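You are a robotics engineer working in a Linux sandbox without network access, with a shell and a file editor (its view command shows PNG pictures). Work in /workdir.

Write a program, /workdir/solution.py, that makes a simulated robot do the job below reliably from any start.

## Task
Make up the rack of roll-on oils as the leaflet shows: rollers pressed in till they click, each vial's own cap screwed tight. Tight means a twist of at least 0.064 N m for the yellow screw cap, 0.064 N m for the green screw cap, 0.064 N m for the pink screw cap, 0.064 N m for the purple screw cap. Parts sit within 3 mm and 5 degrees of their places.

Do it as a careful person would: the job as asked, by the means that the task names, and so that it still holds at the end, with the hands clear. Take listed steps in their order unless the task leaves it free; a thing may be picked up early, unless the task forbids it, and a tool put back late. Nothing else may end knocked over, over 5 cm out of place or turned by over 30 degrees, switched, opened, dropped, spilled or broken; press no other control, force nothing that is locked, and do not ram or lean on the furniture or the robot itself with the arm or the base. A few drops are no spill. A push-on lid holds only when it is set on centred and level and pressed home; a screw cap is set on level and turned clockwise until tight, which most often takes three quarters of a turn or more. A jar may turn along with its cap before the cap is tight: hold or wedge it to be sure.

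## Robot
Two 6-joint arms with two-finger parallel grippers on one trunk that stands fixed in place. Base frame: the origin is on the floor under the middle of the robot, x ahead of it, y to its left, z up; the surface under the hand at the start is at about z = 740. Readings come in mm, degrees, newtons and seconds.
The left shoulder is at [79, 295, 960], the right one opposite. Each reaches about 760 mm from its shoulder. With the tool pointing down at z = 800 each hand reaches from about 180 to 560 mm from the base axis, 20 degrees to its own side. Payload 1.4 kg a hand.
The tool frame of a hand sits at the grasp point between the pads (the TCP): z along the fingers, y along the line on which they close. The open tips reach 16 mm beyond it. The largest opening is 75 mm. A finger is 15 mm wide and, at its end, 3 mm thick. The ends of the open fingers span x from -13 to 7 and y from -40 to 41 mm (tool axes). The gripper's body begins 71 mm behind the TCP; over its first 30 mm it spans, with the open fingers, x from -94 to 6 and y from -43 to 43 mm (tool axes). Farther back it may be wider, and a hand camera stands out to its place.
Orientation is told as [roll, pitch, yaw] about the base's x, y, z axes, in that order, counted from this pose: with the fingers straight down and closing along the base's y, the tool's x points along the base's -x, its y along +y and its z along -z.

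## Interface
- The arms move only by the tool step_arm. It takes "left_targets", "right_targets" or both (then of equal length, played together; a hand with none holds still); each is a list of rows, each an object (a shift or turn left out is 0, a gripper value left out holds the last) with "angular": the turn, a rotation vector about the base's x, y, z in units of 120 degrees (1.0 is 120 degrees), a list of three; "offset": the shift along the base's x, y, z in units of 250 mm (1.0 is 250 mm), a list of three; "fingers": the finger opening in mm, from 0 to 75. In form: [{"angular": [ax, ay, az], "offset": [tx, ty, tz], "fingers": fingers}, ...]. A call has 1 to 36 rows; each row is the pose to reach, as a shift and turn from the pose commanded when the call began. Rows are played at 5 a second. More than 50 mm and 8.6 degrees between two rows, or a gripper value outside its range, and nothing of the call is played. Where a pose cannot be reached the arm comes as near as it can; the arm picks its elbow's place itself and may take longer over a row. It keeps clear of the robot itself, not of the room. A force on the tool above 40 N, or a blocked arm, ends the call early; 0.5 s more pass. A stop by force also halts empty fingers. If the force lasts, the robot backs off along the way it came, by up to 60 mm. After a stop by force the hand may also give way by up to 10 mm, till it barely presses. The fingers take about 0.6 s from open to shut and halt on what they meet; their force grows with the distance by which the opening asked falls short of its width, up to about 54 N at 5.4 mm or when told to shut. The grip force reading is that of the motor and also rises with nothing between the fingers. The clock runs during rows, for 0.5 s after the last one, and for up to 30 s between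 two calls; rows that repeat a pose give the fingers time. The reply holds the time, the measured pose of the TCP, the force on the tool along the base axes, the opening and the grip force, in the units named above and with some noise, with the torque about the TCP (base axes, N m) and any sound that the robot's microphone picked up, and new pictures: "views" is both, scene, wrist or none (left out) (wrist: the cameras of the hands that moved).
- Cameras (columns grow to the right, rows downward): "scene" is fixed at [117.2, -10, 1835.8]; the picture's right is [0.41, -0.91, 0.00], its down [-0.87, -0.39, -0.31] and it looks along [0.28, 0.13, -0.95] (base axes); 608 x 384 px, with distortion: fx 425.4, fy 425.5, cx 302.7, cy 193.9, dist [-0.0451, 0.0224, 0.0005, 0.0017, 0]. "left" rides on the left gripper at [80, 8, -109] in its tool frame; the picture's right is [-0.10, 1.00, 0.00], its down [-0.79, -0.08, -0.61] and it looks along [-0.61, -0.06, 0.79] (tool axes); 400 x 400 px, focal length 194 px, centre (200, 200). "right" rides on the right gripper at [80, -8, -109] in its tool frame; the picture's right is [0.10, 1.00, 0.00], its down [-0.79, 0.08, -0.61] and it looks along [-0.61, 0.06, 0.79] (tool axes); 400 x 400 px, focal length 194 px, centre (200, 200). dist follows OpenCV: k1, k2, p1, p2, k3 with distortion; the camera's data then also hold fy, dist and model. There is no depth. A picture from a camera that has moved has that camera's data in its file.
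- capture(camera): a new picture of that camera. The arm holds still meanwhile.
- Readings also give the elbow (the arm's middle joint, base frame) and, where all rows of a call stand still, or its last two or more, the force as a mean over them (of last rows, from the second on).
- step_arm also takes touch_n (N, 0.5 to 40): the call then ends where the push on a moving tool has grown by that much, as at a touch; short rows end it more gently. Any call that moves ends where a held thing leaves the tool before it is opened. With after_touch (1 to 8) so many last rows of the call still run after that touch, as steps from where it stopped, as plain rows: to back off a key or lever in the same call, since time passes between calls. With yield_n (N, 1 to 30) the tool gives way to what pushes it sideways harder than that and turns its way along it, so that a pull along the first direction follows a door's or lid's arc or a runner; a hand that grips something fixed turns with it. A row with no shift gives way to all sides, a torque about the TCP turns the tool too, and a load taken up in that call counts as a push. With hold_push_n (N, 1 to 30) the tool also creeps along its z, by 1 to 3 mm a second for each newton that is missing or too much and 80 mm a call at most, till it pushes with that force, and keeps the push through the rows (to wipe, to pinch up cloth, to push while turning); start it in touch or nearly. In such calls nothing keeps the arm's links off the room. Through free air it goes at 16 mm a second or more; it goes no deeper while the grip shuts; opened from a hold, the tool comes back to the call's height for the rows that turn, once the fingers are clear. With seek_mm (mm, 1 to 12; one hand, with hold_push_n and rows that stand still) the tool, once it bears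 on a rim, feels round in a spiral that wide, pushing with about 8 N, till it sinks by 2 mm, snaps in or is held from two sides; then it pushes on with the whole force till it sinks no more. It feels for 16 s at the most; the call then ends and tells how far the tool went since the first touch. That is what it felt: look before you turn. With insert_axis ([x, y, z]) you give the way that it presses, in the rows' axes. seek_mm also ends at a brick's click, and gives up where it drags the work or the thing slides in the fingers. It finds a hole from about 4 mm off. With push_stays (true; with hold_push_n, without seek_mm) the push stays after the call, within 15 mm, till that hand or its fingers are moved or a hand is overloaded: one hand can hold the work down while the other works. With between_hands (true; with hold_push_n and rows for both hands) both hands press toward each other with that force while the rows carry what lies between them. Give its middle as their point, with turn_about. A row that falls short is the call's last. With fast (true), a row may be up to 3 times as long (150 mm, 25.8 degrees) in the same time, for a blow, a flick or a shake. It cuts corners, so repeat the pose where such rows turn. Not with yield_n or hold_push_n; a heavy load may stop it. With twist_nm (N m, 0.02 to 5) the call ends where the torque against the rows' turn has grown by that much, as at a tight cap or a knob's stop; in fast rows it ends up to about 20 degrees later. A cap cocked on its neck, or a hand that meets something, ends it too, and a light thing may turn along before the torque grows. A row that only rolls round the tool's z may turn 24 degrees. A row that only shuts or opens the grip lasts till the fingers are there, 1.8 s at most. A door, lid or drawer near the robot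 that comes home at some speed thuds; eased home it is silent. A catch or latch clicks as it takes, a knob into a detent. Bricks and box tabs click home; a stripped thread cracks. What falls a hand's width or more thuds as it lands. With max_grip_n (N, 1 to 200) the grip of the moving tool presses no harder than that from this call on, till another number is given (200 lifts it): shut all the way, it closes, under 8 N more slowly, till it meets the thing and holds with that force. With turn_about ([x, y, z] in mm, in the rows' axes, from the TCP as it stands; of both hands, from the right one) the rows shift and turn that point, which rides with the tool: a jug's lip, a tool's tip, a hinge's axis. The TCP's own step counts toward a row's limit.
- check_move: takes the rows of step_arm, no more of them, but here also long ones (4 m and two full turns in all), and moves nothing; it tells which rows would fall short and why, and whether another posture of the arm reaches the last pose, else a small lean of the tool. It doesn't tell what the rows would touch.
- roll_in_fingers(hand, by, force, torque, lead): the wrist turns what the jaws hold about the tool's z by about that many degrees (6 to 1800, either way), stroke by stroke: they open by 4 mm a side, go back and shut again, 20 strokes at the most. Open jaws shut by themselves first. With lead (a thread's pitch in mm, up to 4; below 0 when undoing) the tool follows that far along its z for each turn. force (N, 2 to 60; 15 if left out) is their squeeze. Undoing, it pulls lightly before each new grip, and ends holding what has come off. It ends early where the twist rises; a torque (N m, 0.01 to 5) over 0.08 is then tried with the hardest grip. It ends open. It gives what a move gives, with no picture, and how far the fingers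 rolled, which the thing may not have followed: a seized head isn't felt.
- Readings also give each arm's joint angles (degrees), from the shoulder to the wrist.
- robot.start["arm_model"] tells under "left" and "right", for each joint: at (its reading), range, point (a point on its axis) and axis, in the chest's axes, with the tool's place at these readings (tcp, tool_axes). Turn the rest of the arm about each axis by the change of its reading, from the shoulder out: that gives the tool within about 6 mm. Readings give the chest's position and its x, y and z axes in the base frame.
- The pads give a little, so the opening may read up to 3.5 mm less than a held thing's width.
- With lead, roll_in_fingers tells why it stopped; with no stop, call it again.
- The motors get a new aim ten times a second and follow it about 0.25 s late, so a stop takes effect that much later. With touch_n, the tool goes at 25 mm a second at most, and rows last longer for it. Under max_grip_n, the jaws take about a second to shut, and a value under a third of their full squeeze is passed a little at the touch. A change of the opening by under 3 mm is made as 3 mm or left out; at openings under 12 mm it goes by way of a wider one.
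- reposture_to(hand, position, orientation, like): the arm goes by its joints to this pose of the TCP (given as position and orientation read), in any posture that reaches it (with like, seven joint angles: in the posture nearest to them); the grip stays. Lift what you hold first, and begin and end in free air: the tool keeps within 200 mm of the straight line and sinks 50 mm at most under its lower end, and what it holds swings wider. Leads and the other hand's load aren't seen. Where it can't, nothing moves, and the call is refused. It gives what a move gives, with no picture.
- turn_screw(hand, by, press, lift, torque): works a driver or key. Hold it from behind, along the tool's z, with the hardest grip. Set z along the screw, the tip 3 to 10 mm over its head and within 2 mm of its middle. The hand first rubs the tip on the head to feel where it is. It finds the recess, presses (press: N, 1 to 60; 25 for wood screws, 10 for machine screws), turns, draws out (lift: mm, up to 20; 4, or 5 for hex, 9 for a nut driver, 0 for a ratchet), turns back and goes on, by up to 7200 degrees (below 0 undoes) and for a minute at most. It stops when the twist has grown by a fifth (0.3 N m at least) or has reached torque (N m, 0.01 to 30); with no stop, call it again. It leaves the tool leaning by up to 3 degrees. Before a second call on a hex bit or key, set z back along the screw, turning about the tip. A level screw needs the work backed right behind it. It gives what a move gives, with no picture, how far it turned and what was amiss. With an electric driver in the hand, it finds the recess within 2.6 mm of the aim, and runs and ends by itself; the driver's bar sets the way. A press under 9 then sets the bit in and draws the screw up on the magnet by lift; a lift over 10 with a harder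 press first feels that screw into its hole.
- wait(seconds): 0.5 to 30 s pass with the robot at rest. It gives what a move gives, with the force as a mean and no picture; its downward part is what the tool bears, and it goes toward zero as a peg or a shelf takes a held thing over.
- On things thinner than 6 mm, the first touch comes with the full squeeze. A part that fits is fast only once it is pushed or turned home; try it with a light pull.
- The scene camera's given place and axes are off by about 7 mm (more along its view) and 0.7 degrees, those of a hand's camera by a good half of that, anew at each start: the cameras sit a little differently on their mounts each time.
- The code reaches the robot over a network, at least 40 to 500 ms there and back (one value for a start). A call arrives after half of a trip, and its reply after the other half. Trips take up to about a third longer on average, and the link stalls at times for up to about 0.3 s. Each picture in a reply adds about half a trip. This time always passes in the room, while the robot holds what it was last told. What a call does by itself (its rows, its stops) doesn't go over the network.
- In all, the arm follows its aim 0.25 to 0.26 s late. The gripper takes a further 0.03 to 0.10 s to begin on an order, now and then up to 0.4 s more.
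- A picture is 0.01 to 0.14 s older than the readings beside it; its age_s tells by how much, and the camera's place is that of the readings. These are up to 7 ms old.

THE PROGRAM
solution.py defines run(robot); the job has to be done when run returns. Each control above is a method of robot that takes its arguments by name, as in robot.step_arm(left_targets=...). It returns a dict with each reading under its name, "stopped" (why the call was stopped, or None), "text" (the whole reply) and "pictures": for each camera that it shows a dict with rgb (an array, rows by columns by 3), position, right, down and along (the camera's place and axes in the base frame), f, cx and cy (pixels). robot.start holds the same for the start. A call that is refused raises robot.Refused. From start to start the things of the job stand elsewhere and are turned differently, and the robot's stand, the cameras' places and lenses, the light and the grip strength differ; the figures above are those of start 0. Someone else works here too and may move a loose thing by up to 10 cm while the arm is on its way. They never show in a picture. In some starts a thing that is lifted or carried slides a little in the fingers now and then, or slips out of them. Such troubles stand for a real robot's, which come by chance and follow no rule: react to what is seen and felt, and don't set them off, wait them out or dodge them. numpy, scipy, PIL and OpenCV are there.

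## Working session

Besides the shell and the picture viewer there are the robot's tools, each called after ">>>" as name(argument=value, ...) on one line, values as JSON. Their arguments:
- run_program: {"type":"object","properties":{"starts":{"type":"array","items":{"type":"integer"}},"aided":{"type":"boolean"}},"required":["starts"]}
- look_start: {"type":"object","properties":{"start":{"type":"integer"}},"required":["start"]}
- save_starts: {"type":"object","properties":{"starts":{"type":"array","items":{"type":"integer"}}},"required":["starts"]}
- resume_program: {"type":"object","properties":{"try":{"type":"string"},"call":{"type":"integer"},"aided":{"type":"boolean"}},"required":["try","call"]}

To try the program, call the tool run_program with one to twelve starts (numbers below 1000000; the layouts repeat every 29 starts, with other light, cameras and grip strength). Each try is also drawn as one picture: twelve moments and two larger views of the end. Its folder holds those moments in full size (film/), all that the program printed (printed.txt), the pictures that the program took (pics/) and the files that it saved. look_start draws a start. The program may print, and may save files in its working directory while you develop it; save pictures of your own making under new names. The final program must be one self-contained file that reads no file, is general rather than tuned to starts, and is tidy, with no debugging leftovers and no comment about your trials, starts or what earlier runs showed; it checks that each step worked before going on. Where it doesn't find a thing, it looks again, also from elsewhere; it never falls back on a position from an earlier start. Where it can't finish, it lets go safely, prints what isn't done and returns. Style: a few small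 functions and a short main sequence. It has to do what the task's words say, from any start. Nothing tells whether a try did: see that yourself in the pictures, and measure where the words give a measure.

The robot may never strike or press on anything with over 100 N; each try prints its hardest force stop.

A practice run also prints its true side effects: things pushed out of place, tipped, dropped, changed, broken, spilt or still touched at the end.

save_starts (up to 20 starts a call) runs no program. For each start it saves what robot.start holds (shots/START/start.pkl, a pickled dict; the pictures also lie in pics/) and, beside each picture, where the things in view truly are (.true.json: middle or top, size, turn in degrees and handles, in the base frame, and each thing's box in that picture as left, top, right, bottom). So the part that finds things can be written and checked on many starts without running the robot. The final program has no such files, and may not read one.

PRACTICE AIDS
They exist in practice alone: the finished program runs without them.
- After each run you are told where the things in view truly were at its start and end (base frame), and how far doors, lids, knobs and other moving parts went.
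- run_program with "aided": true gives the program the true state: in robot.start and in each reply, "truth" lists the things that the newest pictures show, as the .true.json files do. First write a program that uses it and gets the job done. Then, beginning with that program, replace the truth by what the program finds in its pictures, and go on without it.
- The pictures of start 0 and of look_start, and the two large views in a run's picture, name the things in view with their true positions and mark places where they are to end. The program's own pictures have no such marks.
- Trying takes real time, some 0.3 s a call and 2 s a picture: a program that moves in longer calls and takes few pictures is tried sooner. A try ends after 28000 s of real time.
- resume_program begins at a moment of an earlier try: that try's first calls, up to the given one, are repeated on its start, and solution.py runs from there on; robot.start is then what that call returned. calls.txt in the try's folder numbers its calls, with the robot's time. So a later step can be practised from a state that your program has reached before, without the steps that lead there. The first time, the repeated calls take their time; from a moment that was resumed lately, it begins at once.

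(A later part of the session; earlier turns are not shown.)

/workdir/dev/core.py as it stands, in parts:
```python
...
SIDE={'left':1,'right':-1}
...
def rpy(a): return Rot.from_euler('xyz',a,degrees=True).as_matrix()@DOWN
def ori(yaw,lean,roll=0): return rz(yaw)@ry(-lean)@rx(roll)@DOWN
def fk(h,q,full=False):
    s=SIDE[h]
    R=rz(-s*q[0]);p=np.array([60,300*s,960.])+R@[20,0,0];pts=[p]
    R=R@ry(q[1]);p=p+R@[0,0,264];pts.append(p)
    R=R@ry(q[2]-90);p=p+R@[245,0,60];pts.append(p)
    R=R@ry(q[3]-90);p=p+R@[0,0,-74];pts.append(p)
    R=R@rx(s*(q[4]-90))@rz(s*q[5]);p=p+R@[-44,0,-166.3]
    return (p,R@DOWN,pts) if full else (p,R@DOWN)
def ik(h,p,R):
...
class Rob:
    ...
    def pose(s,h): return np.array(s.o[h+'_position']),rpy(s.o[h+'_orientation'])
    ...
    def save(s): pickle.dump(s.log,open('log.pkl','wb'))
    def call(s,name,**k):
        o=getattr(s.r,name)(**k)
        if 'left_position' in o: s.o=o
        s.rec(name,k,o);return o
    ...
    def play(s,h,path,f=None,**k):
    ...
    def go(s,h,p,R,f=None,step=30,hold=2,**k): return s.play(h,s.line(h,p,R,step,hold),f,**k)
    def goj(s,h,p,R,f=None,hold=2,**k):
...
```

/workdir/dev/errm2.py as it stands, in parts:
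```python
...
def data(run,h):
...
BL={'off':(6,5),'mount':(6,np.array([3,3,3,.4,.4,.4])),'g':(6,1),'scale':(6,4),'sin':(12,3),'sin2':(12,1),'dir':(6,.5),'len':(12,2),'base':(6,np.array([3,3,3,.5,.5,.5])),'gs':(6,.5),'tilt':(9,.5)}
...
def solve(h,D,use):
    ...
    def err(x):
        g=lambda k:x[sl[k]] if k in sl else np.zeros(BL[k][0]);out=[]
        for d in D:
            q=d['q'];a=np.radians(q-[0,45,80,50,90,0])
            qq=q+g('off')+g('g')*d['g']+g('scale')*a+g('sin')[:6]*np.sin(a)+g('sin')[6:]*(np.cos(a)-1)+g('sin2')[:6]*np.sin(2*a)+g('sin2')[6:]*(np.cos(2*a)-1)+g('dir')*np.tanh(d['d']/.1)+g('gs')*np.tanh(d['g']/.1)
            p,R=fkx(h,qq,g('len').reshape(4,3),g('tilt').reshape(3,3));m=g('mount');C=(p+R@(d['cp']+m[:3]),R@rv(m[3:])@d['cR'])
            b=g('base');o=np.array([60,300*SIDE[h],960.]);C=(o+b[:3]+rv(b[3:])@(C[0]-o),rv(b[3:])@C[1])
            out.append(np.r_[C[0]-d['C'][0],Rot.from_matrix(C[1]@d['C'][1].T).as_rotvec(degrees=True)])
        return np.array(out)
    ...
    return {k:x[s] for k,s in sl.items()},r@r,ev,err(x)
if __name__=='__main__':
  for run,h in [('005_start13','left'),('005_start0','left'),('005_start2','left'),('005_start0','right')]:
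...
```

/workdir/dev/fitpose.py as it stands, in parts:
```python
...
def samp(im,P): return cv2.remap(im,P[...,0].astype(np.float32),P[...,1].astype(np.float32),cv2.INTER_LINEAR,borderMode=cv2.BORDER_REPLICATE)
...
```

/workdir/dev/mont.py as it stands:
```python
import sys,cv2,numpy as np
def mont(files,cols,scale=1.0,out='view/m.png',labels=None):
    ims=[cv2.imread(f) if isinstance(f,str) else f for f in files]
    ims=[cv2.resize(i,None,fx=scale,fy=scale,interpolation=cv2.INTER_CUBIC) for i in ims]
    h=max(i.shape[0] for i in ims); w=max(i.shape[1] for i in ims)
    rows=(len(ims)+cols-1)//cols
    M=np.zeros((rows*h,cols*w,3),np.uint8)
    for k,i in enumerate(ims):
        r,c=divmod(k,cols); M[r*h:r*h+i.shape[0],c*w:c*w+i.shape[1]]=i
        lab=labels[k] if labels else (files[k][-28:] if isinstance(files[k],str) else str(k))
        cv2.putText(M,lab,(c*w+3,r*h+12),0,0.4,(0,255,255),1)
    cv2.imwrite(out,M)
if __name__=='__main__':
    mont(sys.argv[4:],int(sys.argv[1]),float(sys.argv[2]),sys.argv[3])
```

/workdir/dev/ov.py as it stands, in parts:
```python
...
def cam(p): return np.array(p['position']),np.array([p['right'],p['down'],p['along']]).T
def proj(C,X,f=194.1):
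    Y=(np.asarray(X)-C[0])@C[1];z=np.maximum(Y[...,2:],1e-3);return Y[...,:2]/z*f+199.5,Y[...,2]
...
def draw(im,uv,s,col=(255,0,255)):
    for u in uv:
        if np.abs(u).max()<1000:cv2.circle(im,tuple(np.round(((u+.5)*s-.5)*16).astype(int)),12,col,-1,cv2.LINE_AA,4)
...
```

```bash
cd /workdir/dev; cat > t4.py <<'E'
from errm2 import *
BL['base']=(6,np.array([15,15,15,1,1,1]))
BL['shift']=(6,np.array([15,15,15,.001,.001,.001]))
for run in ['005_start13','005_start0','005_start29','005_start2']:
  for h in SIDE:
    D=data(run,h)
    for k in range(2):
        x,c,ev,e=solve(h,D,['off','mount','base','g']);chi=np.array([np.sum((d['W']@r)**2) for d,r in zip(D,e)])
        D=[d for d,c in zip(D,chi) if c<max(150,np.median(chi)*8) or c<chi.max()]
    print(run,h,len(D)*6,end=' ')
    for use in [[],['g'],['scale'],['g','dir'],['g','gs'],['g','len'],['g','tilt'],['g','sin'],['g','sin2'],['g','scale']]:
        x,c,ev,e=solve(h,D,['off','mount','base']+use);print('+'.join(use),f'{c:.0f}/{ev:.0f}',end='  ')
    x,c,ev,e=solve(h,D,['off','mount','base','g','dir'])
    print()
    for k,v in x.items():print('      ',k,v)
    if (run,h) in[('005_start0','left')]:
        for d,r in zip(D,e):
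            if np.sqrt(np.diag(d['S']))[:3].max()<1.5:
                m=x['mount'];p,R=fk(h,d['q']);Rt=d['C'][1]@d['cR'].T@rv(-m[3:]);pt=d['C'][0]-Rt@(d['cp']+m[:3])
                print(d['i'],np.round(d['q']),'tcp err',pt-p,'res',r)
E
time python3 t4.py
```

```text
005_start13 left 132  423/556  g 250/407  scale 238/422  g+dir 170/369  g+gs 239/405  g+len 242/412  g+tilt 220/395  g+sin 201/420  g+sin2 206/420  g+scale 219/416  
       off [-0.28 -0.29  0.9   1.62 -1.19 -5.49]
       mount [ 3.71  0.07 -6.06 -0.42 -0.36  0.02]
       base [11.76 -1.93 -5.19  0.04 -0.81  0.01]
       g [ 0.    0.05  0.03  0.69  0.38 -0.  ]
       dir [-0.07 -0.01  0.02  0.01 -0.04 -0.09]
005_start13 right 126  511/641  g 302/454  scale 295/473  g+dir 263/455  g+gs 284/446  g+len 301/465  g+tilt 290/461  g+sin 239/452  g+sin2 252/460  g+scale 261/452  
       off [ 0.61 -0.75  0.54  0.92  1.81  0.3 ]
       mount [ 1.31 -0.95 -0.99 -0.07  0.19  0.04]
       base [ 2.94  2.62 -6.05  0.09 -0.84  0.02]
       g [-0.    0.06  0.01  0.57  0.63 -0.  ]
       dir [-0.07 -0.   -0.01 -0.02  0.01 -0.09]
005_start0 left 132  622/756  g 485/643  scale 423/608  g+dir 390/589  g+gs 483/650  g+len 459/629  g+tilt 464/640  g+sin 387/608  g+sin2 390/606  g+scale 401/600  
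       off [-0.48 -0.4   0.76 -5.1  -1.73 -0.41]
       mount [ 0.29 -1.02  2.25 -0.06 -0.14  0.04]
       base [-22.33   0.2   -5.71   0.2   -0.82   0.02]
       g [ 0.    0.06 -0.16  0.62  0.26  0.  ]
       dir [-0.07  0.02  0.01 -0.03 -0.07 -0.11]
4 [-27.  40.  77.  65.  77.  79.] tcp err [-2.76  9.66  2.35] res [-0.66 -0.84 -1.37  0.04 -0.28 -0.12]
5 [  9.  44.  67.  59.  59. -71.] tcp err [-1.24 -1.63  4.46] res [ 0.05 -0.95 -0.19  0.04 -0.    0.11]
6 [-10.  33.  80.  52.  71. -48.] tcp err [-0.44  3.14  5.06] res [-0.29 -0.24  0.2   0.01  0.   -0.05]
7 [ 16.  33.  76.  64.  69. -72.] tcp err [-1.75 -5.42  2.32] res [ 0.63 -1.01 -0.18 -0.    0.08  0.13]
8 [-21.  11. 106.  63.  88.  66.] tcp err [-0.25  5.95  1.26] res [-0.98 -0.32 -1.41 -0.03 -0.31  0.16]
9 [ 49.  37.  73.  56. 119.  63.] tcp err [ -8.55 -15.81  -1.06] res [-0.39  1.33  1.34 -0.07  0.12 -0.23]
10 [ 29.  22.  91.  61.  89. -14.] tcp err [ -3.55 -13.06  -2.2 ] res [-0.09  2.   -0.54 -0.17 -0.19 -0.2 ]
11 [ 17.  -2. 119.  54. 116.  70.] tcp err [-1.98 -7.93  1.08] res [-0.67 -0.38 -0.33  0.18 -0.06  0.05]
13 [ 24.  40.  64.  57. 100.  26.] tcp err [-3.57 -7.71  3.19] res [-0.06 -0.66  0.1   0.14  0.   -0.01]
14 [ 5. 29. 97. 56. 72. 85.] tcp err [-2.98 -3.68  2.3 ] res [ 1.66  2.3  -0.61 -0.24  0.11  0.04]
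15 [32. 37. 76. 69. 88. 29.] tcp err [ -3.67 -16.04  -9.23] res [ 1.12  4.63  4.56 -0.23  0.58 -0.25]
16 [ 19.  17.  96.  55. 107.  55.] tcp err [-2.64 -8.98  2.28] res [-0.2   0.29 -0.42  0.04 -0.07  0.04]
17 [ 35.  19. 105.  55.  90. -66.] tcp err [ -4.32 -11.24  -1.86] res [-1.26 -2.22 -1.41  0.18 -0.39  0.07]
18 [-23.  36.  73.  69.  91.  35.] tcp err [-1.87  7.66 -1.55] res [ 1.29 -1.04  0.06  0.15  0.05  0.23]
19 [ 24.  22.  93.  51.  59. -62.] tcp err [-2.46 -8.09  5.48] res [-1.1  -0.37 -1.   -0.03 -0.18  0.02]
21 [29. 33. 76. 47. 99. 21.] tcp err [-4.34 -9.69  5.83] res [-1.06 -0.39 -2.06 -0.05 -0.31  0.01]
22 [-29.  17. 103.  58.  92.  49.] tcp err [-1.5   8.98 -1.33] res [-0.14  0.05  0.43 -0.04  0.   -0.  ]
23 [ 30.  22.  99.  65. 121. 101.] tcp err [ -4.85 -11.92  -2.93] res [ 0.11 -0.54 -0.69 -0.02 -0.07 -0.01]
24 [38. 40. 74. 59. 98. 47.] tcp err [ -4.71 -12.98  -1.84] res [ 0.19  0.59  0.42 -0.12  0.1  -0.12]
25 [ -15.   33.   83.   68.   68. -100.] tcp err [0.2  5.57 1.31] res [ 0.12 -0.09 -0.26  0.11 -0.11  0.18]
005_start0 right 108  543/667  g 392/539  scale 370/542  g+dir 313/498  g+gs 371/526  g+len 383/540  g+tilt 368/531  g+sin 322/525  g+sin2 329/527  g+scale 356/539  
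       off [ 0.7  -1.25  0.43  2.82  2.33  4.16]
       mount [-0.37  3.11 -0.2   0.08  0.1  -0.12]
       base [ 12.88   2.65 -11.65  -0.04  -1.08   0.03]
       g [ 0.    0.08  0.04  0.36  0.41 -0.  ]
       dir [-0.12 -0.02  0.01 -0.02 -0.   -0.04]
005_start29 left 132  468/602  g 312/470  scale 258/443  g+dir 212/412  g+gs 312/479  g+len 290/461  g+tilt 290/466  g+sin 233/454  g+sin2 226/441  g+scale 252/450  
       off [-0.36 -0.72 -0.5  -5.14 -1.7  -0.25]
       mount [-8.13 -0.1   3.17 -0.    0.1  -0.03]
       base [-22.53   1.46  -5.98   0.25  -0.76   0.02]
       g [-0.    0.07  0.15 -0.01  0.15 -0.  ]
       dir [-0.11  0.01 -0.   -0.03 -0.09 -0.06]
005_start29 right 114  479/605  g 310/458  scale 292/465  g+dir 262/447  g+gs 296/453  g+len 304/463  g+tilt 299/464  g+sin 238/442  g+sin2 234/434  g+scale 267/451  
       off [ 0.72 -0.65  0.11  2.58  2.31  3.9 ]
       mount [ 3.79 -2.08 -4.06 -0.17  0.32  0.11]
       base [11.79 -2.45 -9.15  0.19 -1.3   0.03]
       g [ 0.    0.06  0.11  0.53  0.81 -0.  ]
       dir [-0.05 -0.02 -0.   -0.03  0.   -0.11]
005_start2 left 126  455/586  g 267/422  scale 275/456  g+dir 197/391  g+gs 252/416  g+len 260/427  g+tilt 239/411  g+sin 220/436  g+sin2 218/429  g+scale 253/447  
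       off [ 0.38 -0.05  0.74  3.92  1.67 -3.49]
       mount [ 0.01  1.2  -3.2  -0.01 -0.26 -0.03]
       base [19.87 -4.51 -6.64  0.29 -1.22 -0.01]
       g [-0.    0.06  0.06  0.64  0.38  0.  ]
       dir [-0.1  -0.03 -0.03 -0.03 -0.07 -0.02]
005_start2 right 126  645/775  g 435/588  scale 420/598  g+dir 315/507  g+gs 418/580  g+len 433/597  g+tilt 409/580  g+sin 353/565  g+sin2 370/578  g+scale 388/578  
       off [ 0.15 -0.47  0.08 -0.52  0.29 -0.26]
       mount [ 6.5  -1.83 -9.81  0.12 -0.07  0.07]
       base [-3.83  1.34 -5.12  0.08 -0.92  0.01]
       g [-0.    0.05  0.02  0.68  0.95  0.  ]
       dir [-0.14 -0.02  0.04  0.02 -0.07 -0.1 ]
real	0m42.695s
user	0m42.754s
sys	0m0.108s
```

```bash
cd /workdir
cat > solution.py <<'E'
import sys; sys.path.insert(0,'/workdir/dev')
from core import *
np.set_printoptions(precision=2,suppress=True,linewidth=160)
def run(robot):
    r=Rob(robot);h='left'
    r.goj('right',np.array([230,-500,960.]),ori(-50,0))
    p=np.array([450,150,870.]);R=ori(-10,10)
    r.goj(h,p,R)
    q0=ik(h,p,R)
    def show(tag):
        q=ik(h,*r.pose(h));qc=ik(h,*r.cmd[h]);print(tag,'cmd',qc-q0,'q',q-q0,'lag',qc-q,'p',r.pose(h)[0]-p,r.o[h+'_ft_force'])
    show('arr');r.call('wait',seconds=2);show('wait2');r.call('wait',seconds=8);show('wait8')
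    for a in [.25,.5,.75,1,1.25,1.5,2,2.25,1.75,1.5,1.25,1,.75,.5,.25,0,-.25]:
        r.play(h,[fk(h,q0+a*np.array([.6,1.2,-1.2,.8,.8,.8]))]*2);show(a)
    for amp in [1.5,2.5]:
        r.play(h,[fk(h,q0+amp*(-1)**(i//2)*(1-i/16)*np.array([.4,1,-1,.4,.4,.4])) for i in range(17)]+[fk(h,q0)]);show('dither')
    for d in [[0,0,-10],[0,0,-20],[0,0,-30],[0,0,-28],[0,0,-20],[2,0,-20],[4,0,-20],[4,2,-20],[4,4,-20]]:
        r.go(h,p+d,R,hold=1);show(d)
    # gripper pictures
    r.goj(h,np.array([330,330,980.]),ori(-30,20))
    L=(np.array([440,60,1000.]),ori(-90,20))
    r.goj(h,np.array([400,100,1050.]),ori(-75,50))
    for pr,Rr,f in [([390,-130,960],ori(0,0),75),([390,-130,960],ori(0,0),0),([380,-130,960],ori(90,0),75),([380,-130,960],ori(90,0),20),([380,-130,960],ori(-40,0),20)]:
        r.goj('right',np.array(pr,float),Rr,f=f,hold=5);r.call('capture',camera='left');r.call('capture',camera='scene')
    r.save()
E
```

```text
(no output)
```

>>> run_program(starts=[2])

```text
start 2: the program ran to its end; ended at 92 s after 49 calls; force stops 0; side effects: none; picture: runs/006_start2/film.png
truly, at the start (base frame, mm): bamboo base middle [445.0, 80.0, 763.0], turned -90.0 degrees; hole plate middle [545.0, 90.0, 756.0], turned -90.0 degrees; yellow oil vial middle [457.0, 285.0, 786.0], turned -123.0 degrees; green oil vial middle [397.0, 307.0, 786.0], turned -122.0 degrees; pink oil vial middle [619.0, 328.0, 786.0], turned -16.0 degrees; purple oil vial middle [390.0, 359.0, 786.0], turned 102.0 degrees; roller insert middle [612.0, 43.0, 760.0], turned 67.0 degrees; yellow screw cap middle [460.0, -177.0, 763.0], turned 11.0 degrees; roller insert middle [648.0, -70.0, 751.0], turned -179.0 degrees; green screw cap middle [659.0, -231.0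, 753.0], turned -86.0 degrees; roller insert middle [479.0, -119.0, 760.0], turned -173.0 degrees; pink screw cap middle [506.0, -231.0, 763.0], turned -34.0 degrees; roller insert middle [640.0, -146.0, 748.0], turned 75.0 degrees; purple screw cap middle [302.0, -128.0, 754.0], turned 56.0 degrees; oil board middle [505.0, 80.0, 744.0], turned -90.0 degrees; roller block middle [560.0, -148.0, 755.0], turned -90.0 degrees
truly, at the end (base frame, mm): bamboo base middle [445.0, 80.0, 763.0], turned -90.0 degrees; hole plate middle [545.0, 90.0, 756.0], turned -90.0 degrees; pink oil vial middle [619.0, 328.0, 786.0], turned -16.0 degrees; roller insert middle [612.0, 43.0, 760.0], turned 67.0 degrees; yellow screw cap middle [460.0, -177.0, 763.0], turned 11.0 degrees; roller insert middle [648.0, -70.0, 751.0], turned -179.0 degrees; green screw cap middle [659.0, -231.0, 753.0], turned -86.0 degrees; roller insert middle [479.0, -119.0, 760.0], turned -173.0 degrees; pink screw cap middle [506.0, -231.0, 763.0], turned -34.0 degrees; roller insert middle [640.0, -146.0, 748.0], turned 75.0 degrees; purple screw cap middle [302.0, -128.0, 754.0], turned 56.0 degrees; roller block middle [560.0, -148.0, 755.0], turned -90.0 degrees; oil board middle [505.0, 80.0, 744.0], turned -90.0 degrees; oil leaflet middle [773.0, 143.0, 873.0], turned -91.0 degrees
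5 cmd [ 0.3  0.6 -0.6  0.4  0.4  0.4] q [ 0.54  1.11 -0.78  0.55  0.84  0.56] lag [-0.24 -0.51  0.18 -0.15 -0.44 -0.16] p [-0.6 -1.8 -4.4] [0.5, 0.1, -0.3]
0.25 cmd [ 0.15  0.3  -0.3   0.2   0.2   0.2 ] q [ 0.2   0.65 -0.24  0.04  0.2   0.51] lag [-0.05 -0.35 -0.06  0.16 -0.   -0.31] p [-0.3 -1.2 -3.5] [1.5, -0.7, -0.5]
0 cmd [0. 0. 0. 0. 0. 0.] q [ 0.14  0.67 -0.21 -0.    0.29  0.45] lag [-0.14 -0.67  0.21  0.   -0.29 -0.45] p [-0.1 -0.5 -3.8] [1.2, 0.3, -0.6]
-0.25 cmd [-0.15 -0.3   0.3  -0.2  -0.2  -0.2 ] q [ 0.05  0.43 -0.1   0.01  0.23 -0.04] lag [-0.2  -0.73  0.4  -0.21 -0.43 -0.16] p [-0.1  0.4 -2.6] [1.8, -0.8, 0.5]
dither cmd [0. 0. 0. 0. 0. 0.] q [-0.03  0.04  0.06  0.   -0.02 -0.03] lag [ 0.03 -0.04 -0.06 -0.    0.02  0.03] p [-0.3  0.3 -0.5] [0.3, 1.0, 0.4]
dither cmd [0. 0. 0. 0. 0. 0.] q [-0.07  0.15 -0.31  0.06 -0.03 -0.27] lag [ 0.07 -0.15  0.31 -0.06  0.03  0.27] p [1.3 0.2 0.3] [-0.6, 0.4, 0.6]
[0, 0, -10] cmd [ 0.    0.59  1.38 -1.97  0.    0.  ] q [-0.09  0.45  0.86 -1.73 -0.06 -0.2 ] lag [ 0.09  0.14  0.52 -0.25  0.06  0.2 ] p [ 2.1 -0.1 -6.8] [0.7, 0.5, -0.6]
[0, 0, -20] cmd [ 0.    1.25  2.66 -3.91  0.    0.  ] q [-0.15  1.09  2.33 -3.62 -0.01 -0.26] lag [ 0.15  0.16  0.33 -0.29  0.01  0.26] p [  1.3   0.9 -17.5] [0.2, 0.1, 0.9]
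[0, 0, -30] cmd [ 0.    1.98  3.83 -5.82  0.    0.  ] q [-0.06  1.97  3.3  -5.47  0.01 -0.17] lag [ 0.06  0.01  0.53 -0.34 -0.01  0.17] p [  1.7   0.  -27.7] [0.3, -0.3, 1.0]
[0, 0, -28] cmd [ 0.    1.83  3.6  -5.44  0.    0.  ] q [-0.05  2.    3.24 -5.33 -0.01 -0.16] lag [ 0.05 -0.16  0.37 -0.1   0.01  0.16] p [  1.4   0.  -27.6] [0.3, -0.4, 0.4]
[0, 0, -20] cmd [ 0.    1.25  2.66 -3.91  0.    0.  ] q [-0.14  1.89  2.58 -3.87 -0.05 -0.21] lag [ 0.14 -0.64  0.07 -0.04  0.05  0.21] p [ -0.6   1.3 -24.1] [-0.1, 0.0, -2.0]
[2, 0, -20] cmd [-0.09  1.67  1.97 -3.64 -0.02 -0.09] q [-0.1   1.85  1.91 -3.66 -0.05 -0.2 ] lag [ 0.01 -0.18  0.07  0.02  0.04  0.1 ] p [  2.1   0.  -21. ] [-0.4, 0.6, -0.4]
[4, 0, -20] cmd [-0.19  2.08  1.28 -3.37 -0.03 -0.18] q [-0.12  1.97  1.2  -3.28 -0.02 -0.22] lag [-0.07  0.11  0.08 -0.09 -0.01  0.04] p [  4.1  -0.5 -18.9] [-1.9, 0.6, -0.7]
[4, 2, -20] cmd [-0.43  1.92  1.54 -3.48 -0.07 -0.43] q [-0.31  1.96  1.2  -3.27 -0.05 -0.41] lag [-0.12 -0.04  0.35 -0.21 -0.02 -0.02] p [  4.6   0.9 -18.8] [-0.5, -0.2, 0.0]
[4, 4, -20] cmd [-0.68  1.77  1.8  -3.59 -0.12 -0.67] q [-0.55  1.98  1.21 -3.29  0.   -0.65] lag [-0.13 -0.21  0.59 -0.3  -0.12 -0.02] p [  5.3   2.9 -19. ] [0.2, 0.0, 0.1]
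```

```bash
cd /workdir; head -16 runs/006_start2/printed.txt; python3 dev/mont.py 5 1 view/m.png runs/006_start2/pics/0[0-9][1-9]_left.png runs/006_start2/pics/0[1-9]0_left.png 2>/dev/null || python3 dev/mont.py 3 1.5 view/m.png $(ls runs/006_start2/pics/*_left.png | tail -5); ls runs/006_start2/pics/*.png
```

```text
arr cmd [0. 0. 0. 0. 0. 0.] q [-0.   -0.18 -0.06  0.26 -0.41 -0.  ] lag [ 0.    0.18  0.06 -0.26  0.41  0.  ] p [-0.9 -0.9  1.5] [-0.7, 0.4, 0.0]
wait2 cmd [0. 0. 0. 0. 0. 0.] q [-0.01 -0.26  0.07  0.11 -0.4  -0.02] lag [ 0.01  0.26 -0.07 -0.11  0.4   0.02] p [-0.8 -0.8  1.5] [-1.6, -0.3, -0.4]
wait8 cmd [0. 0. 0. 0. 0. 0.] q [-0.   -0.21 -0.01  0.17 -0.28  0.1 ] lag [ 0.    0.21  0.01 -0.17  0.28 -0.1 ] p [-0.6 -0.7  1.5] [-1.4, 0.5, 0.5]
0.25 cmd [ 0.15  0.3  -0.3   0.2   0.2   0.2 ] q [-0.   -0.11 -0.06  0.11 -0.28  0.09] lag [ 0.15  0.41 -0.24  0.09  0.48  0.11] p [-0.3 -0.8  1. ] [-2.1, 1.5, -1.4]
0.5 cmd [ 0.3  0.6 -0.6  0.4  0.4  0.4] q [ 0.17  0.08 -0.05  0.1   0.09  0.08] lag [ 0.13  0.52 -0.55  0.3   0.31  0.32] p [-0.6 -0.9 -0.3] [-1.8, 0.4, -0.6]
0.75 cmd [ 0.45  0.9  -0.9   0.6   0.6   0.6 ] q [ 0.34  0.53 -0.61  0.39  0.54  0.54] lag [ 0.11  0.37 -0.29  0.21  0.06  0.06] p [ 0.3 -1.5 -1.1] [0.2, 0.4, -0.3]
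1 cmd [ 0.6  1.2 -1.2  0.8  0.8  0.8] q [ 0.36  0.76 -0.8   0.44  0.51  0.46] lag [ 0.24  0.44 -0.4   0.36  0.29  0.34] p [ 0.6 -1.8 -1.9] [-1.3, -0.8, -0.9]
1.25 cmd [ 0.75  1.5  -1.5   1.    1.    1.  ] q [ 0.4   0.76 -0.81  0.45  0.52  0.5 ] lag [ 0.35  0.74 -0.69  0.55  0.48  0.5 ] p [ 0.5 -2.1 -1.9] [0.2, -0.4, -1.3]
1.5 cmd [ 0.9  1.8 -1.8  1.2  1.2  1.2] q [ 0.57  1.83 -1.99  1.32  0.69  0.6 ] lag [ 0.33 -0.03  0.19 -0.12  0.51  0.6 ] p [ 1.  -3.2 -4.3] [-1.5, 1.4, 0.4]
2 cmd [ 1.2  2.4 -2.4  1.6  1.6  1.6] q [ 0.9   1.93 -2.06  1.4   1.19  1.33] lag [ 0.3   0.47 -0.34  0.2   0.41  0.27] p [ 0.4 -4.6 -4.7] [-0.4, 1.6, 0.0]
2.25 cmd [ 1.35  2.7  -2.7   1.8   1.8   1.8 ] q [ 1.22  2.23 -2.12  1.34  1.58  1.45] lag [ 0.13  0.47 -0.58  0.46  0.22  0.35] p [ 0.  -5.8 -6.6] [-1.2, 0.5, -0.1]
1.75 cmd [ 1.05  2.1  -2.1   1.4   1.4   1.4 ] q [ 1.    2.14 -2.06  1.35  1.47  1.34] lag [ 0.05 -0.04 -0.04  0.05 -0.07  0.06] p [ 0.3 -4.5 -6.2] [-0.5, -0.1, -0.3]
1.5 cmd [ 0.9  1.8 -1.8  1.2  1.2  1.2] q [ 0.95  2.25 -2.24  1.53  1.53  1.29] lag [-0.05 -0.45  0.44 -0.33 -0.33 -0.09] p [ 0.5 -3.9 -6.2] [0.8, -0.4, 0.5]
1.25 cmd [ 0.75  1.5  -1.5   1.    1.    1.  ] q [ 0.8   2.04 -1.92  1.31  1.02  1.13] lag [-0.05 -0.54  0.42 -0.31 -0.02 -0.13] p [ 0.  -4.  -6.1] [4.4, -2.7, -0.2]
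1 cmd [ 0.6  1.2 -1.2  0.8  0.8  0.8] q [ 0.71  2.12 -2.    1.41  1.    1.15] lag [-0.11 -0.92  0.8  -0.61 -0.2  -0.35] p [ 0.1 -3.4 -6.3] [0.7, 0.9, -0.1]
0.75 cmd [ 0.45  0.9  -0.9   0.6   0.6   0.6 ] q [ 0.59  1.18 -0.87  0.67  0.83  0.62] lag [-0.14 -0.28 -0.03 -0.07 -0.23 -0.02] p [-0.9 -2.2 -4.5] [0.9, -0.6, -1.2]
runs/006_start2/pics/000_left.png
runs/006_start2/pics/000_right.png
runs/006_start2/pics/000_scene.png
runs/006_start2/pics/047_left.png
runs/006_start2/pics/049_scene.png
runs/006_start2/pics/051_left.png
runs/006_start2/pics/052_scene.png
runs/006_start2/pics/054_left.png
runs/006_start2/pics/056_scene.png
runs/006_start2/pics/058_left.png
runs/006_start2/pics/059_scene.png
runs/006_start2/pics/062_left.png
runs/006_start2/pics/063_scene.png
```

View /workdir/view/m.png

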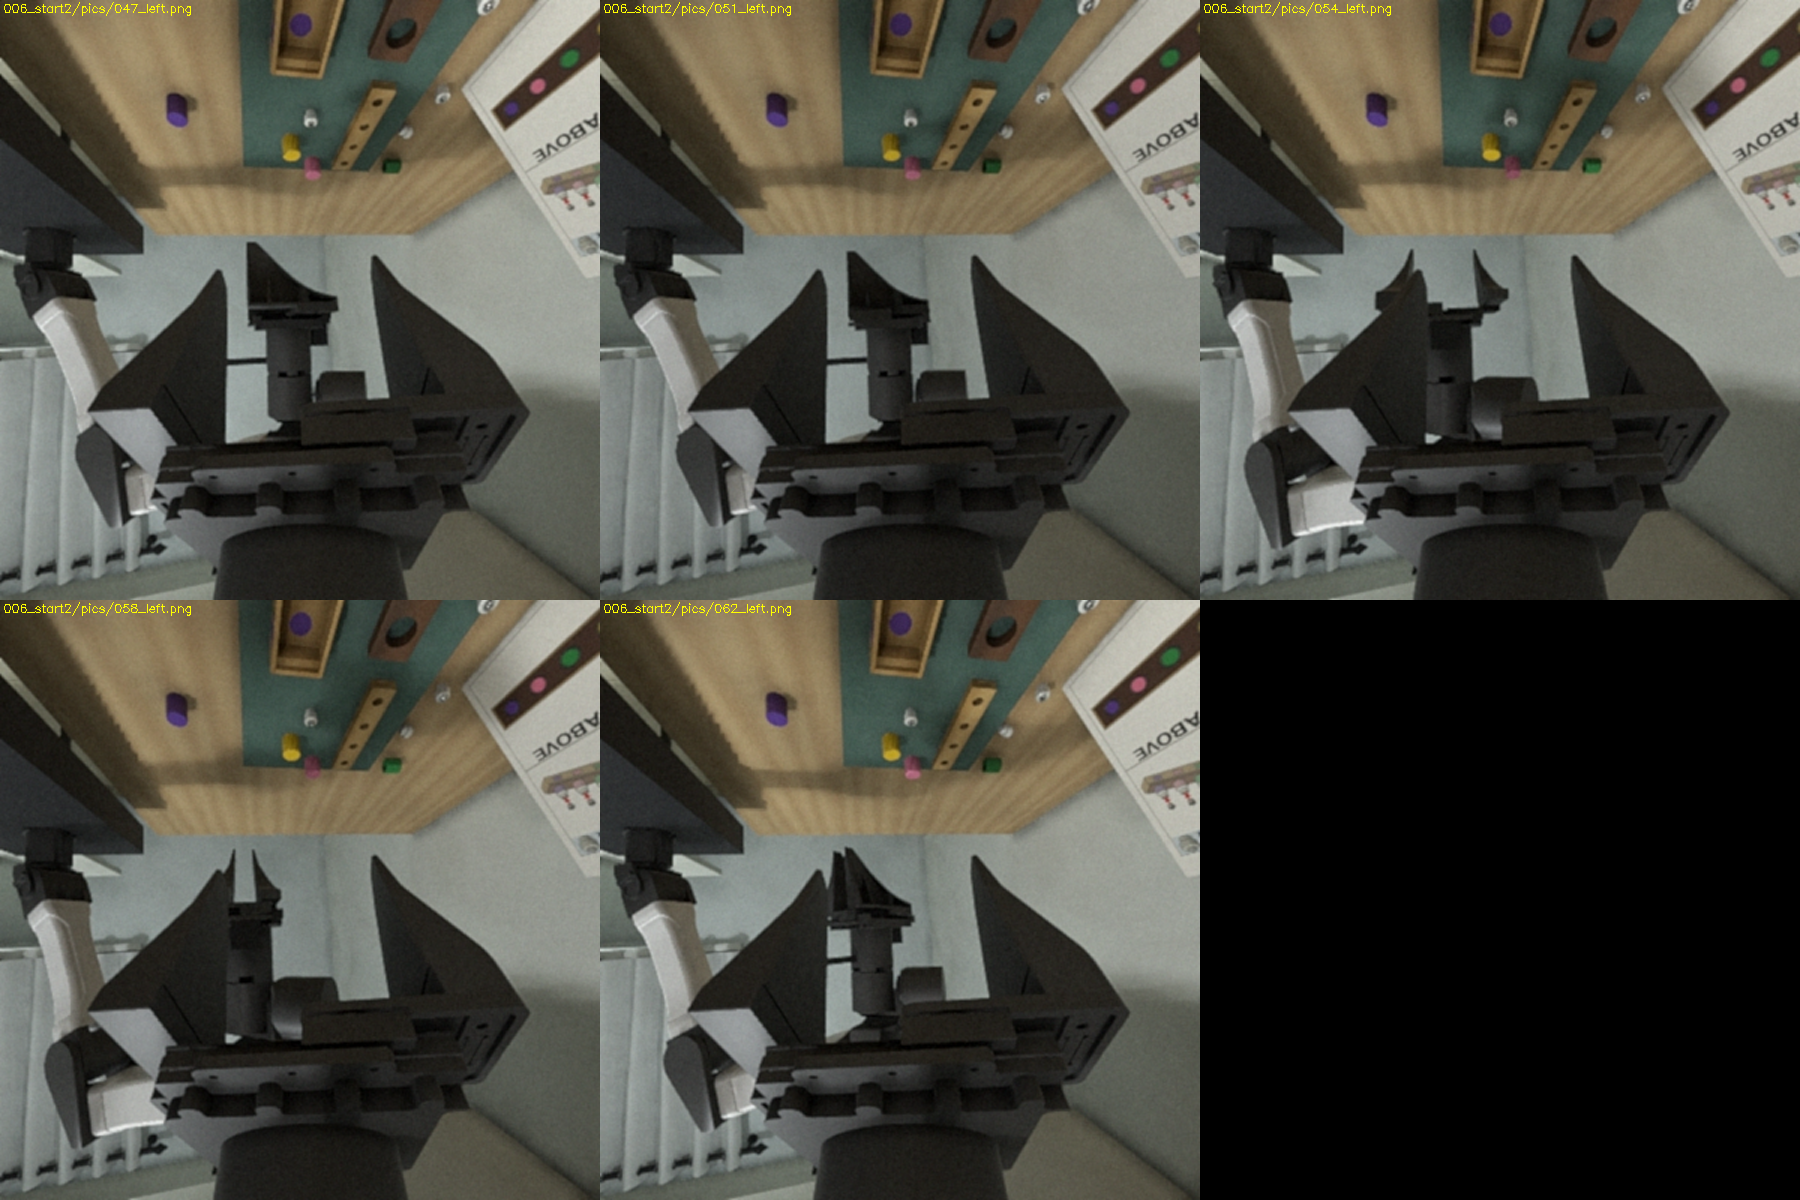

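```bash
cd /workdir
cd dev; cat > t5.py <<'E'
from ov import *
ims=[]
for s in [0,2,5,7,9,13]:
    st=pickle.load(open(f'/workdir/shots/{s}/start.pkl','rb'))
    for h in ['left']:
        p=st['pictures'][h];R=rpy(st[h+'_orientation']);t=np.array(st[h+'_position'])
        X=np.array([[x,y,z] for y in(-37.5,37.5) for x,z in[(7,16),(-8,16),(7,0),(7,-30),(-13,0)]])
        uv,z=proj(cam(p),X@R.T+t)
        im=cv2.resize(p['rgb'][160:280,120:290,::-1],None,fx=4,fy=4,interpolation=cv2.INTER_CUBIC);im=(255*(im/255)**.6).astype(np.uint8)
        draw(im,uv-[120,160],4);ims.append(im)
mont(ims,3,1,'/workdir/view/m.png')
E
python3 t5.py
cat > t6.py <<'E'
import errm2
from errm2 import *
src=open('errm2.py').read()
src=src.replace("b=g('base');","b=g('base').copy();mo=np.cross(p-[60,300*SIDE[h],960],[0,0,-1])/400;b[3:]+=g('mom')[0]*mo*[1,0,0]+g('mom')[1]*mo*[0,1,0];b[:3]+=g('lin').reshape(3,3)@(p-[450,100*SIDE[h],900])/200;").split("if __name__")[0]
exec(src)
BL['base']=(6,np.array([15,15,15,1,1,1]));BL['mom']=(2,1);BL['lin']=(9,2)
for run in ['005_start13','005_start0','005_start29','005_start2']:
  for h in SIDE:
    D=data(run,h)
    for k in range(2):
        x,c,ev,e=solve(h,D,['off','mount','base','g']);chi=np.array([np.sum((d['W']@r)**2) for d,r in zip(D,e)])
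        D=[d for d,c in zip(D,chi) if c<max(150,np.median(chi)*8) or c<chi.max()]
    for use in [[],['mom'],['lin']]:
        x,c,ev,e=solve(h,D,['off','mount','base','g','dir']+use);print(use,f'{c:.0f}/{ev:.0f}',x['base'] if use==['mom'] else '',x[use[0]] if use else '',end='  ')
    print()
E
python3 t6.py
```

```text
[] 170/369    ['mom'] 162/367 [11.69 -1.97 -3.69  0.07 -1.01  0.02] [-0.89 -0.65]  ['lin'] 157/379  [-1.29  0.44 -0.54 -0.05 -0.18  0.4   0.71 -0.28  0.71]  
[] 263/455    ['mom'] 259/458 [ 2.93  2.6  -5.8   0.01 -1.11  0.08] [-0.18  0.11]  ['lin'] 252/466  [-1.41 -0.27  1.3  -0.75  0.34 -0.26 -0.12  0.09  1.66]  
[] 390/589    ['mom'] 373/579 [-22.23   0.12  -3.25   0.2   -0.57   0.11] [-0.73 -0.97]  ['lin'] 339/562  [-1.23 -0.53 -1.12  1.48 -0.61  0.52  2.67 -0.3   0.8 ]  
[] 313/498    ['mom'] 303/493 [ 12.66   2.61 -10.47  -0.17  -1.62  -0.09] [-0.35  0.23]  ['lin'] 275/478  [-1.46 -0.93  2.87 -1.66  0.34  3.2   0.95  1.32  1.18]  
[] 212/412    ['mom'] 207/414 [-22.5    1.44  -6.01   0.22  -0.45  -0.1 ] [ 0.28 -0.04]  ['lin'] 192/416  [-0.59 -0.55  1.1  -0.15 -0.94  1.12  0.89 -0.81  0.22]  
[] 262/447    ['mom'] 256/448 [11.67 -2.54 -8.87  0.08 -1.68  0.  ] [-0.11  0.29]  ['lin'] 242/446  [-2.33 -0.31  1.69 -0.65  0.03  2.39 -0.23  0.3  -0.27]  
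[] 197/391    ['mom'] 192/392 [19.92 -4.44 -5.77  0.29 -0.99 -0.11] [-0.29 -0.53]  ['lin'] 180/397  [-0.5   0.9  -0.97 -0.25 -0.56 -0.63  2.1  -0.08  0.97]  
[] 315/507    ['mom'] 313/512 [-3.82  1.34 -4.53  0.05 -1.04 -0.03] [-0.3  -0.17]  ['lin'] 299/512  [-0.37 -0.09 -0.23 -1.59  0.22  0.83  0.83  0.57  1.52]  
```

View /workdir/view/m.png

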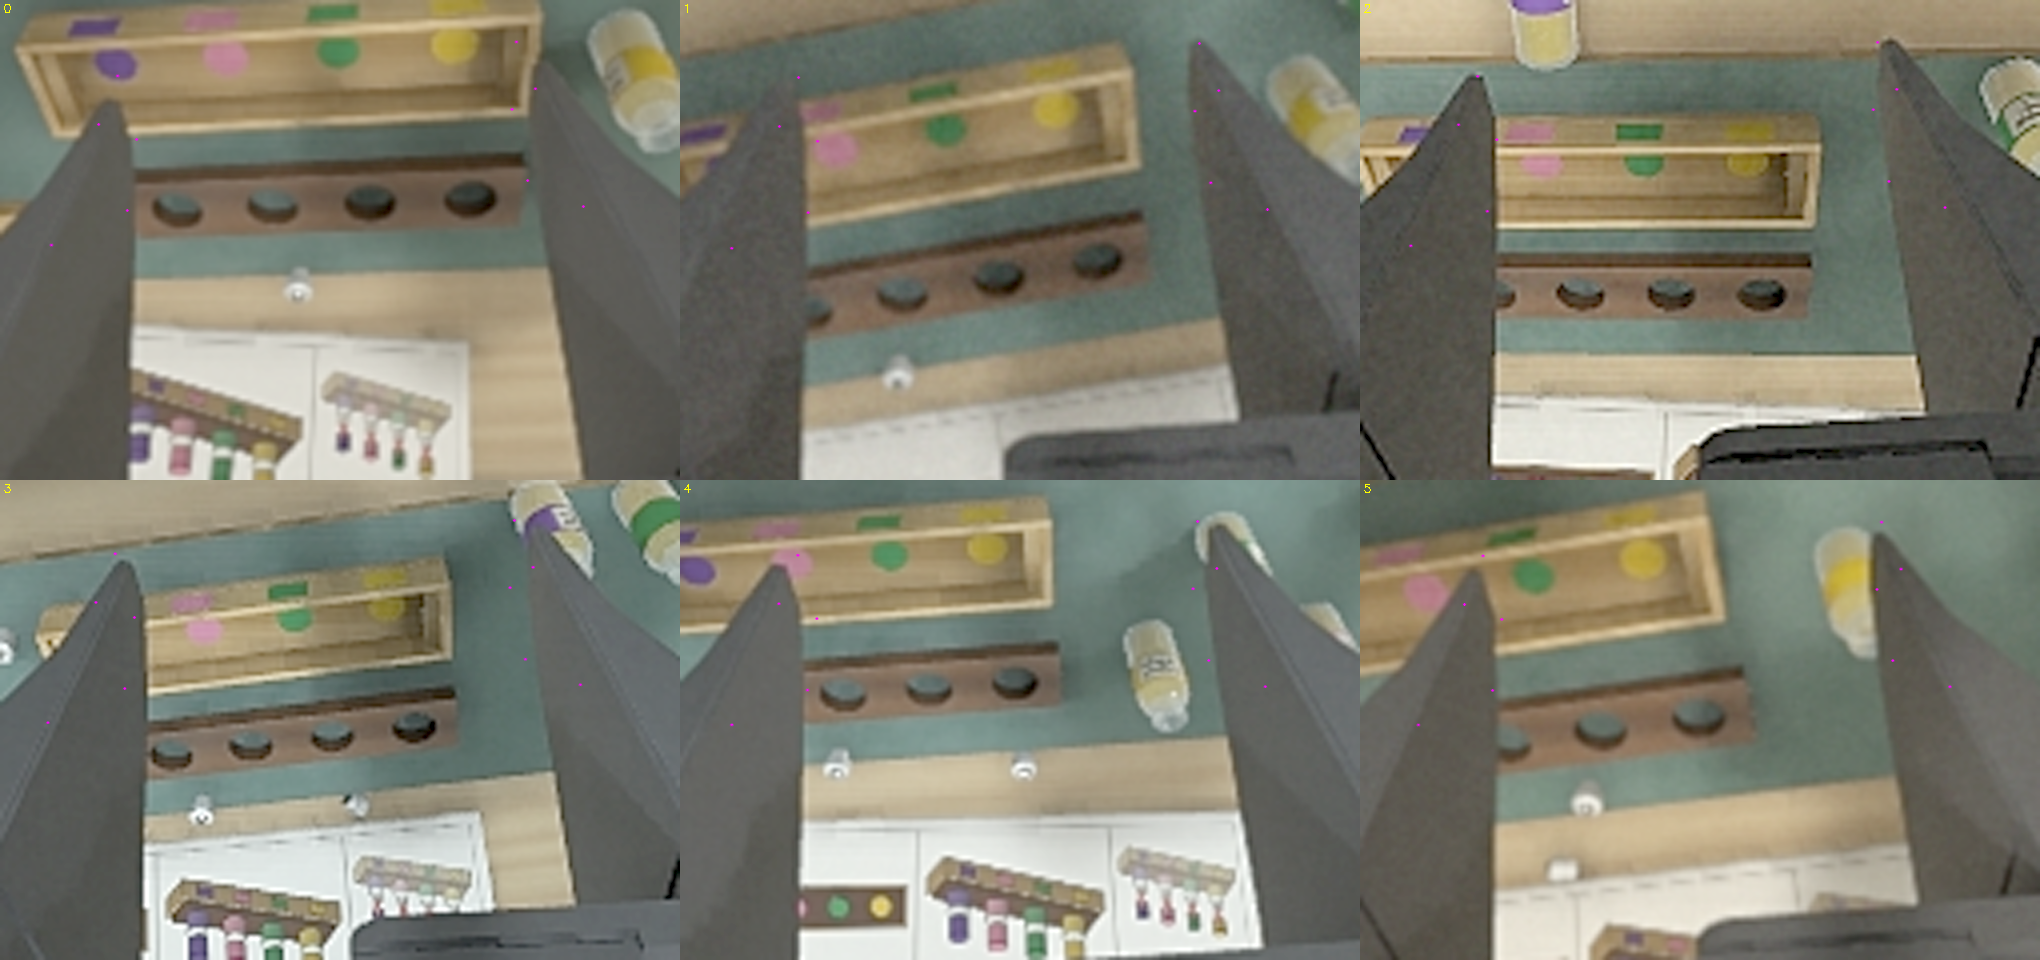

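```bash
cd /workdir/dev; cat > t7.py <<'E'
from errm2 import *
BL['base']=(6,np.array([15,15,15,1,1,1]))
sets=[]
for run in ['005_start13','005_start0','005_start29','005_start2']:
  L=pickle.load(open(f'/workdir/runs/{run}/log.pkl','rb'))
  for h in SIDE:
    D=data(run,h)
    for k in range(2):
        x,c,ev,e=solve(h,D,['off','mount','base','g']);chi=np.array([np.sum((d['W']@r)**2) for d,r in zip(D,e)])
        D=[d for d,c in zip(D,chi) if c<max(150,np.median(chi)*8) or c<chi.max()]
    m=solve(h,D,['off','mount','base','g','dir'])[0]['mount']
    cp=np.mean([d['cp'] for d in D],0)+m[:3];cR=rv(m[3:])@Rot.from_matrix([d['cR'] for d in D]).mean().as_matrix()
    print(h,np.mean([d['cp'] for d in D],0),np.std([d['cp'] for d in D],0),Rot.from_matrix([d['cR'] for d in D]).mean().as_matrix().T.ravel()*1e2)
    sets.append((cp,cR,[(e['o']['pictures'][h]['rgb'],e['o'][h+'_grip_width']) for e in L[1:] if h in e['o'].get('pictures',{})],h))
pickle.dump(sets,open('sets.pkl','wb'))
E
python3 t7.py; cat > t8.py <<'E'
from fitpose import *
sets=pickle.load(open('sets.pkl','rb'))
Z=np.array([0,4,10,16,22,30,40.])
def pts(s,w):
    x0,zt,dx=s[0],s[1],s[2];yo=s[3:10];xi=s[10:17];out=[]
    zz=np.arange(1.5,40,1.5)
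    for sg in(-1,1):
        a=lambda z:np.c_[x0+dx*z,sg*(w/2+np.interp(z,Z,yo)),zt-z]
        b=lambda z:np.c_[np.interp(z,Z,xi),sg*np.full(len(z),w/2+s[17]),zt-z]
        out.append((a(zz),a(zz+.1),np.tile([0,sg,0],(len(zz),1))))
        if w>30:
            out.append((b(zz),b(zz+.1),np.tile([0,-sg,0],(len(zz),1))))
            t=np.array([.25,.5,.75])[:,None];e=lambda t:np.array([x0,sg*(w/2+s[17]),zt])+t*[xi[0]-x0,0,0]
            out.append((e(t),e(t+.01),np.tile([0,-sg,0],(3,1))))
        t=np.array([.5])[:,None];e=lambda t:np.array([x0,sg*(w/2),zt])+t*[0,sg*yo[0],0]
        out.append((e(t),e(t+.01),np.tile([0,0,1],(1,1))))
    return [np.concatenate(x) for x in zip(*out)]
s=np.r_[7,16,0,[3,3.5,5,7,10,15,20],[-8,-9,-11,-13,-17,-24,-35],0.];m=np.zeros((8,3));s0=s.copy()
for L in [6,4,3,2,2]:
    obs=[]
    for k,(cp,cR,pics,h) in enumerate(sets):
        for rgb,w in pics:
            C=(cp+m[k],cR);X,X2,O=pts(s,w);uv=proj(C,X)[0];t=proj(C,X2)[0]-uv;t/=np.linalg.norm(t,axis=1)[:,None];n=np.c_[t[:,1],-t[:,0]];n*=np.sign(((proj(C,X+O)[0]-uv)*n).sum(1))[:,None]
            g=rgb.astype(np.float32).mean(2);ss=np.arange(-L-3,L+3.01,.25);p=samp(g,uv[:,None]+ss[None,:,None]*n[:,None])
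            d=p[:,4:]-p[:,:-4];j=np.argmax(d[:,10:-10],1)+10;r=np.arange(len(j));lo=p[r,j+2-9];hi=p[r,j+2+9]
            off=np.array([ss[jj+2]+2.375-.25*np.clip((p[i,jj-7:jj+12]-lo[i])/(hi[i]-lo[i]+1e-3),-.2,1.2).sum() for i,jj in enumerate(j)])
            good=(hi>lo+45)&(lo<75);obs.append((k,round(w/5)*5,good,uv+off[:,None]*n,n))
    def f(x):
        s=x[:18];m=x[18:].reshape(8,3);out=[];ca={}
        for k,w,g,e,n in obs:
            if (k,w) not in ca:ca[k,w]=proj((sets[k][0]+m[k],sets[k][1]),pts(s,w)[0])[0]
            out.append(((ca[k,w]-e)*n).sum(1)[g]*.3)
        return np.r_[np.concatenate(out),m.ravel()/1*.5,(s-s0)/10*.3]
    r=least_squares(f,np.r_[s,m.ravel()],loss='soft_l1',f_scale=.2);s=r.x[:18];m=r.x[18:].reshape(8,3)
    print(np.median(abs(r.fun))/.3,s)
print(m)
ims=[]
for k in [0,3,6]:
  for rgb,w in sets[k][2][1:5]:
    im=cv2.resize(rgb[160:280,120:290,::-1],None,fx=3,fy=3,interpolation=cv2.INTER_CUBIC);draw(im,proj((sets[k][0]+m[k],sets[k][1]),pts(s,w)[0])[0]-[120,160],3);ims.append(im)
mont(ims,4,1,'/workdir/view/m.png')
E
python3 t8.py
```

```text
left [  80.21    7.71 -110.35] [0.48 0.54 0.22] [ -9.78  99.52   0.07 -78.72  -7.7  -61.19 -60.89  -6.04  79.1 ]
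right [  79.37   -9.07 -108.82] [1.46 1.48 0.5 ] [  9.69  99.53   0.05 -78.75   7.7  -61.16 -60.87   5.89  79.12]
left [  80.06    8.12 -110.22] [0.4  0.46 0.17] [ -9.68  99.53  -0.03 -78.69  -7.67 -61.23 -60.95  -5.9   79.06]
right [  80.66   -8.97 -109.35] [1.48 1.09 0.42] [  9.84  99.51  -0.03 -78.68   7.76 -61.23 -60.93   6.05  79.06]
left [  79.68    7.62 -110.2 ] [0.59 0.52 0.24] [ -9.68  99.53   0.01 -78.7   -7.65 -61.22 -60.93  -5.94  79.07]
right [  79.66   -6.56 -108.67] [1.6  0.95 0.47] [  9.82  99.52   0.01 -78.71   7.78 -61.19 -60.9    6.    79.09]
left [  80.09    7.94 -110.09] [0.29 0.42 0.2 ] [ -9.77  99.52   0.03 -78.7   -7.71 -61.21 -60.91  -6.    79.08]
right [  78.71   -8.72 -106.99] [1.19 0.68 0.45] [  9.71  99.53   0.06 -78.69   7.71 -61.22 -60.94   5.9   79.07]
0.3042434814788986 [  6.05  11.91   0.03   2.13   2.99   4.33   5.28   5.16  15.58  23.67  -5.73  -8.81 -12.78 -18.36 -25.07 -30.77 -36.33   0.27]
0.333704373679363 [  6.95  10.4   -0.     1.98   2.75   3.87   4.83   5.68   7.41  34.61  -8.05 -10.8  -16.64 -22.36 -24.75 -29.5  -35.67   0.28]
0.3290109406672003 [  6.94  10.45   0.01   1.99   2.69   3.73   4.77   5.72   7.42  22.72  -7.85 -11.7  -17.1  -21.21 -24.8  -29.64 -35.84   0.33]
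0.32721978380437455 [  6.8   10.67   0.02   2.01   2.7    3.71   4.71   5.67   7.2    4.17  -7.68 -11.47 -16.98 -21.02 -24.64 -29.5  -35.7    0.33]
0.3183437090058403 [  6.97  10.44   0.01   1.97   2.69   3.76   4.81   5.78   7.59  10.79  -7.94 -11.62 -17.07 -21.13 -24.71 -29.59 -35.78   0.31]
[[-0.37  0.09  1.25]
 [ 0.28  1.27 -1.67]
 [ 0.14 -0.39  0.8 ]
 [-0.57  1.47  0.2 ]
 [ 0.31  0.11  1.27]
 [ 0.92 -0.86 -2.91]
 [-0.4   0.12 -0.11]
 [-0.01  0.79 -2.54]]
```

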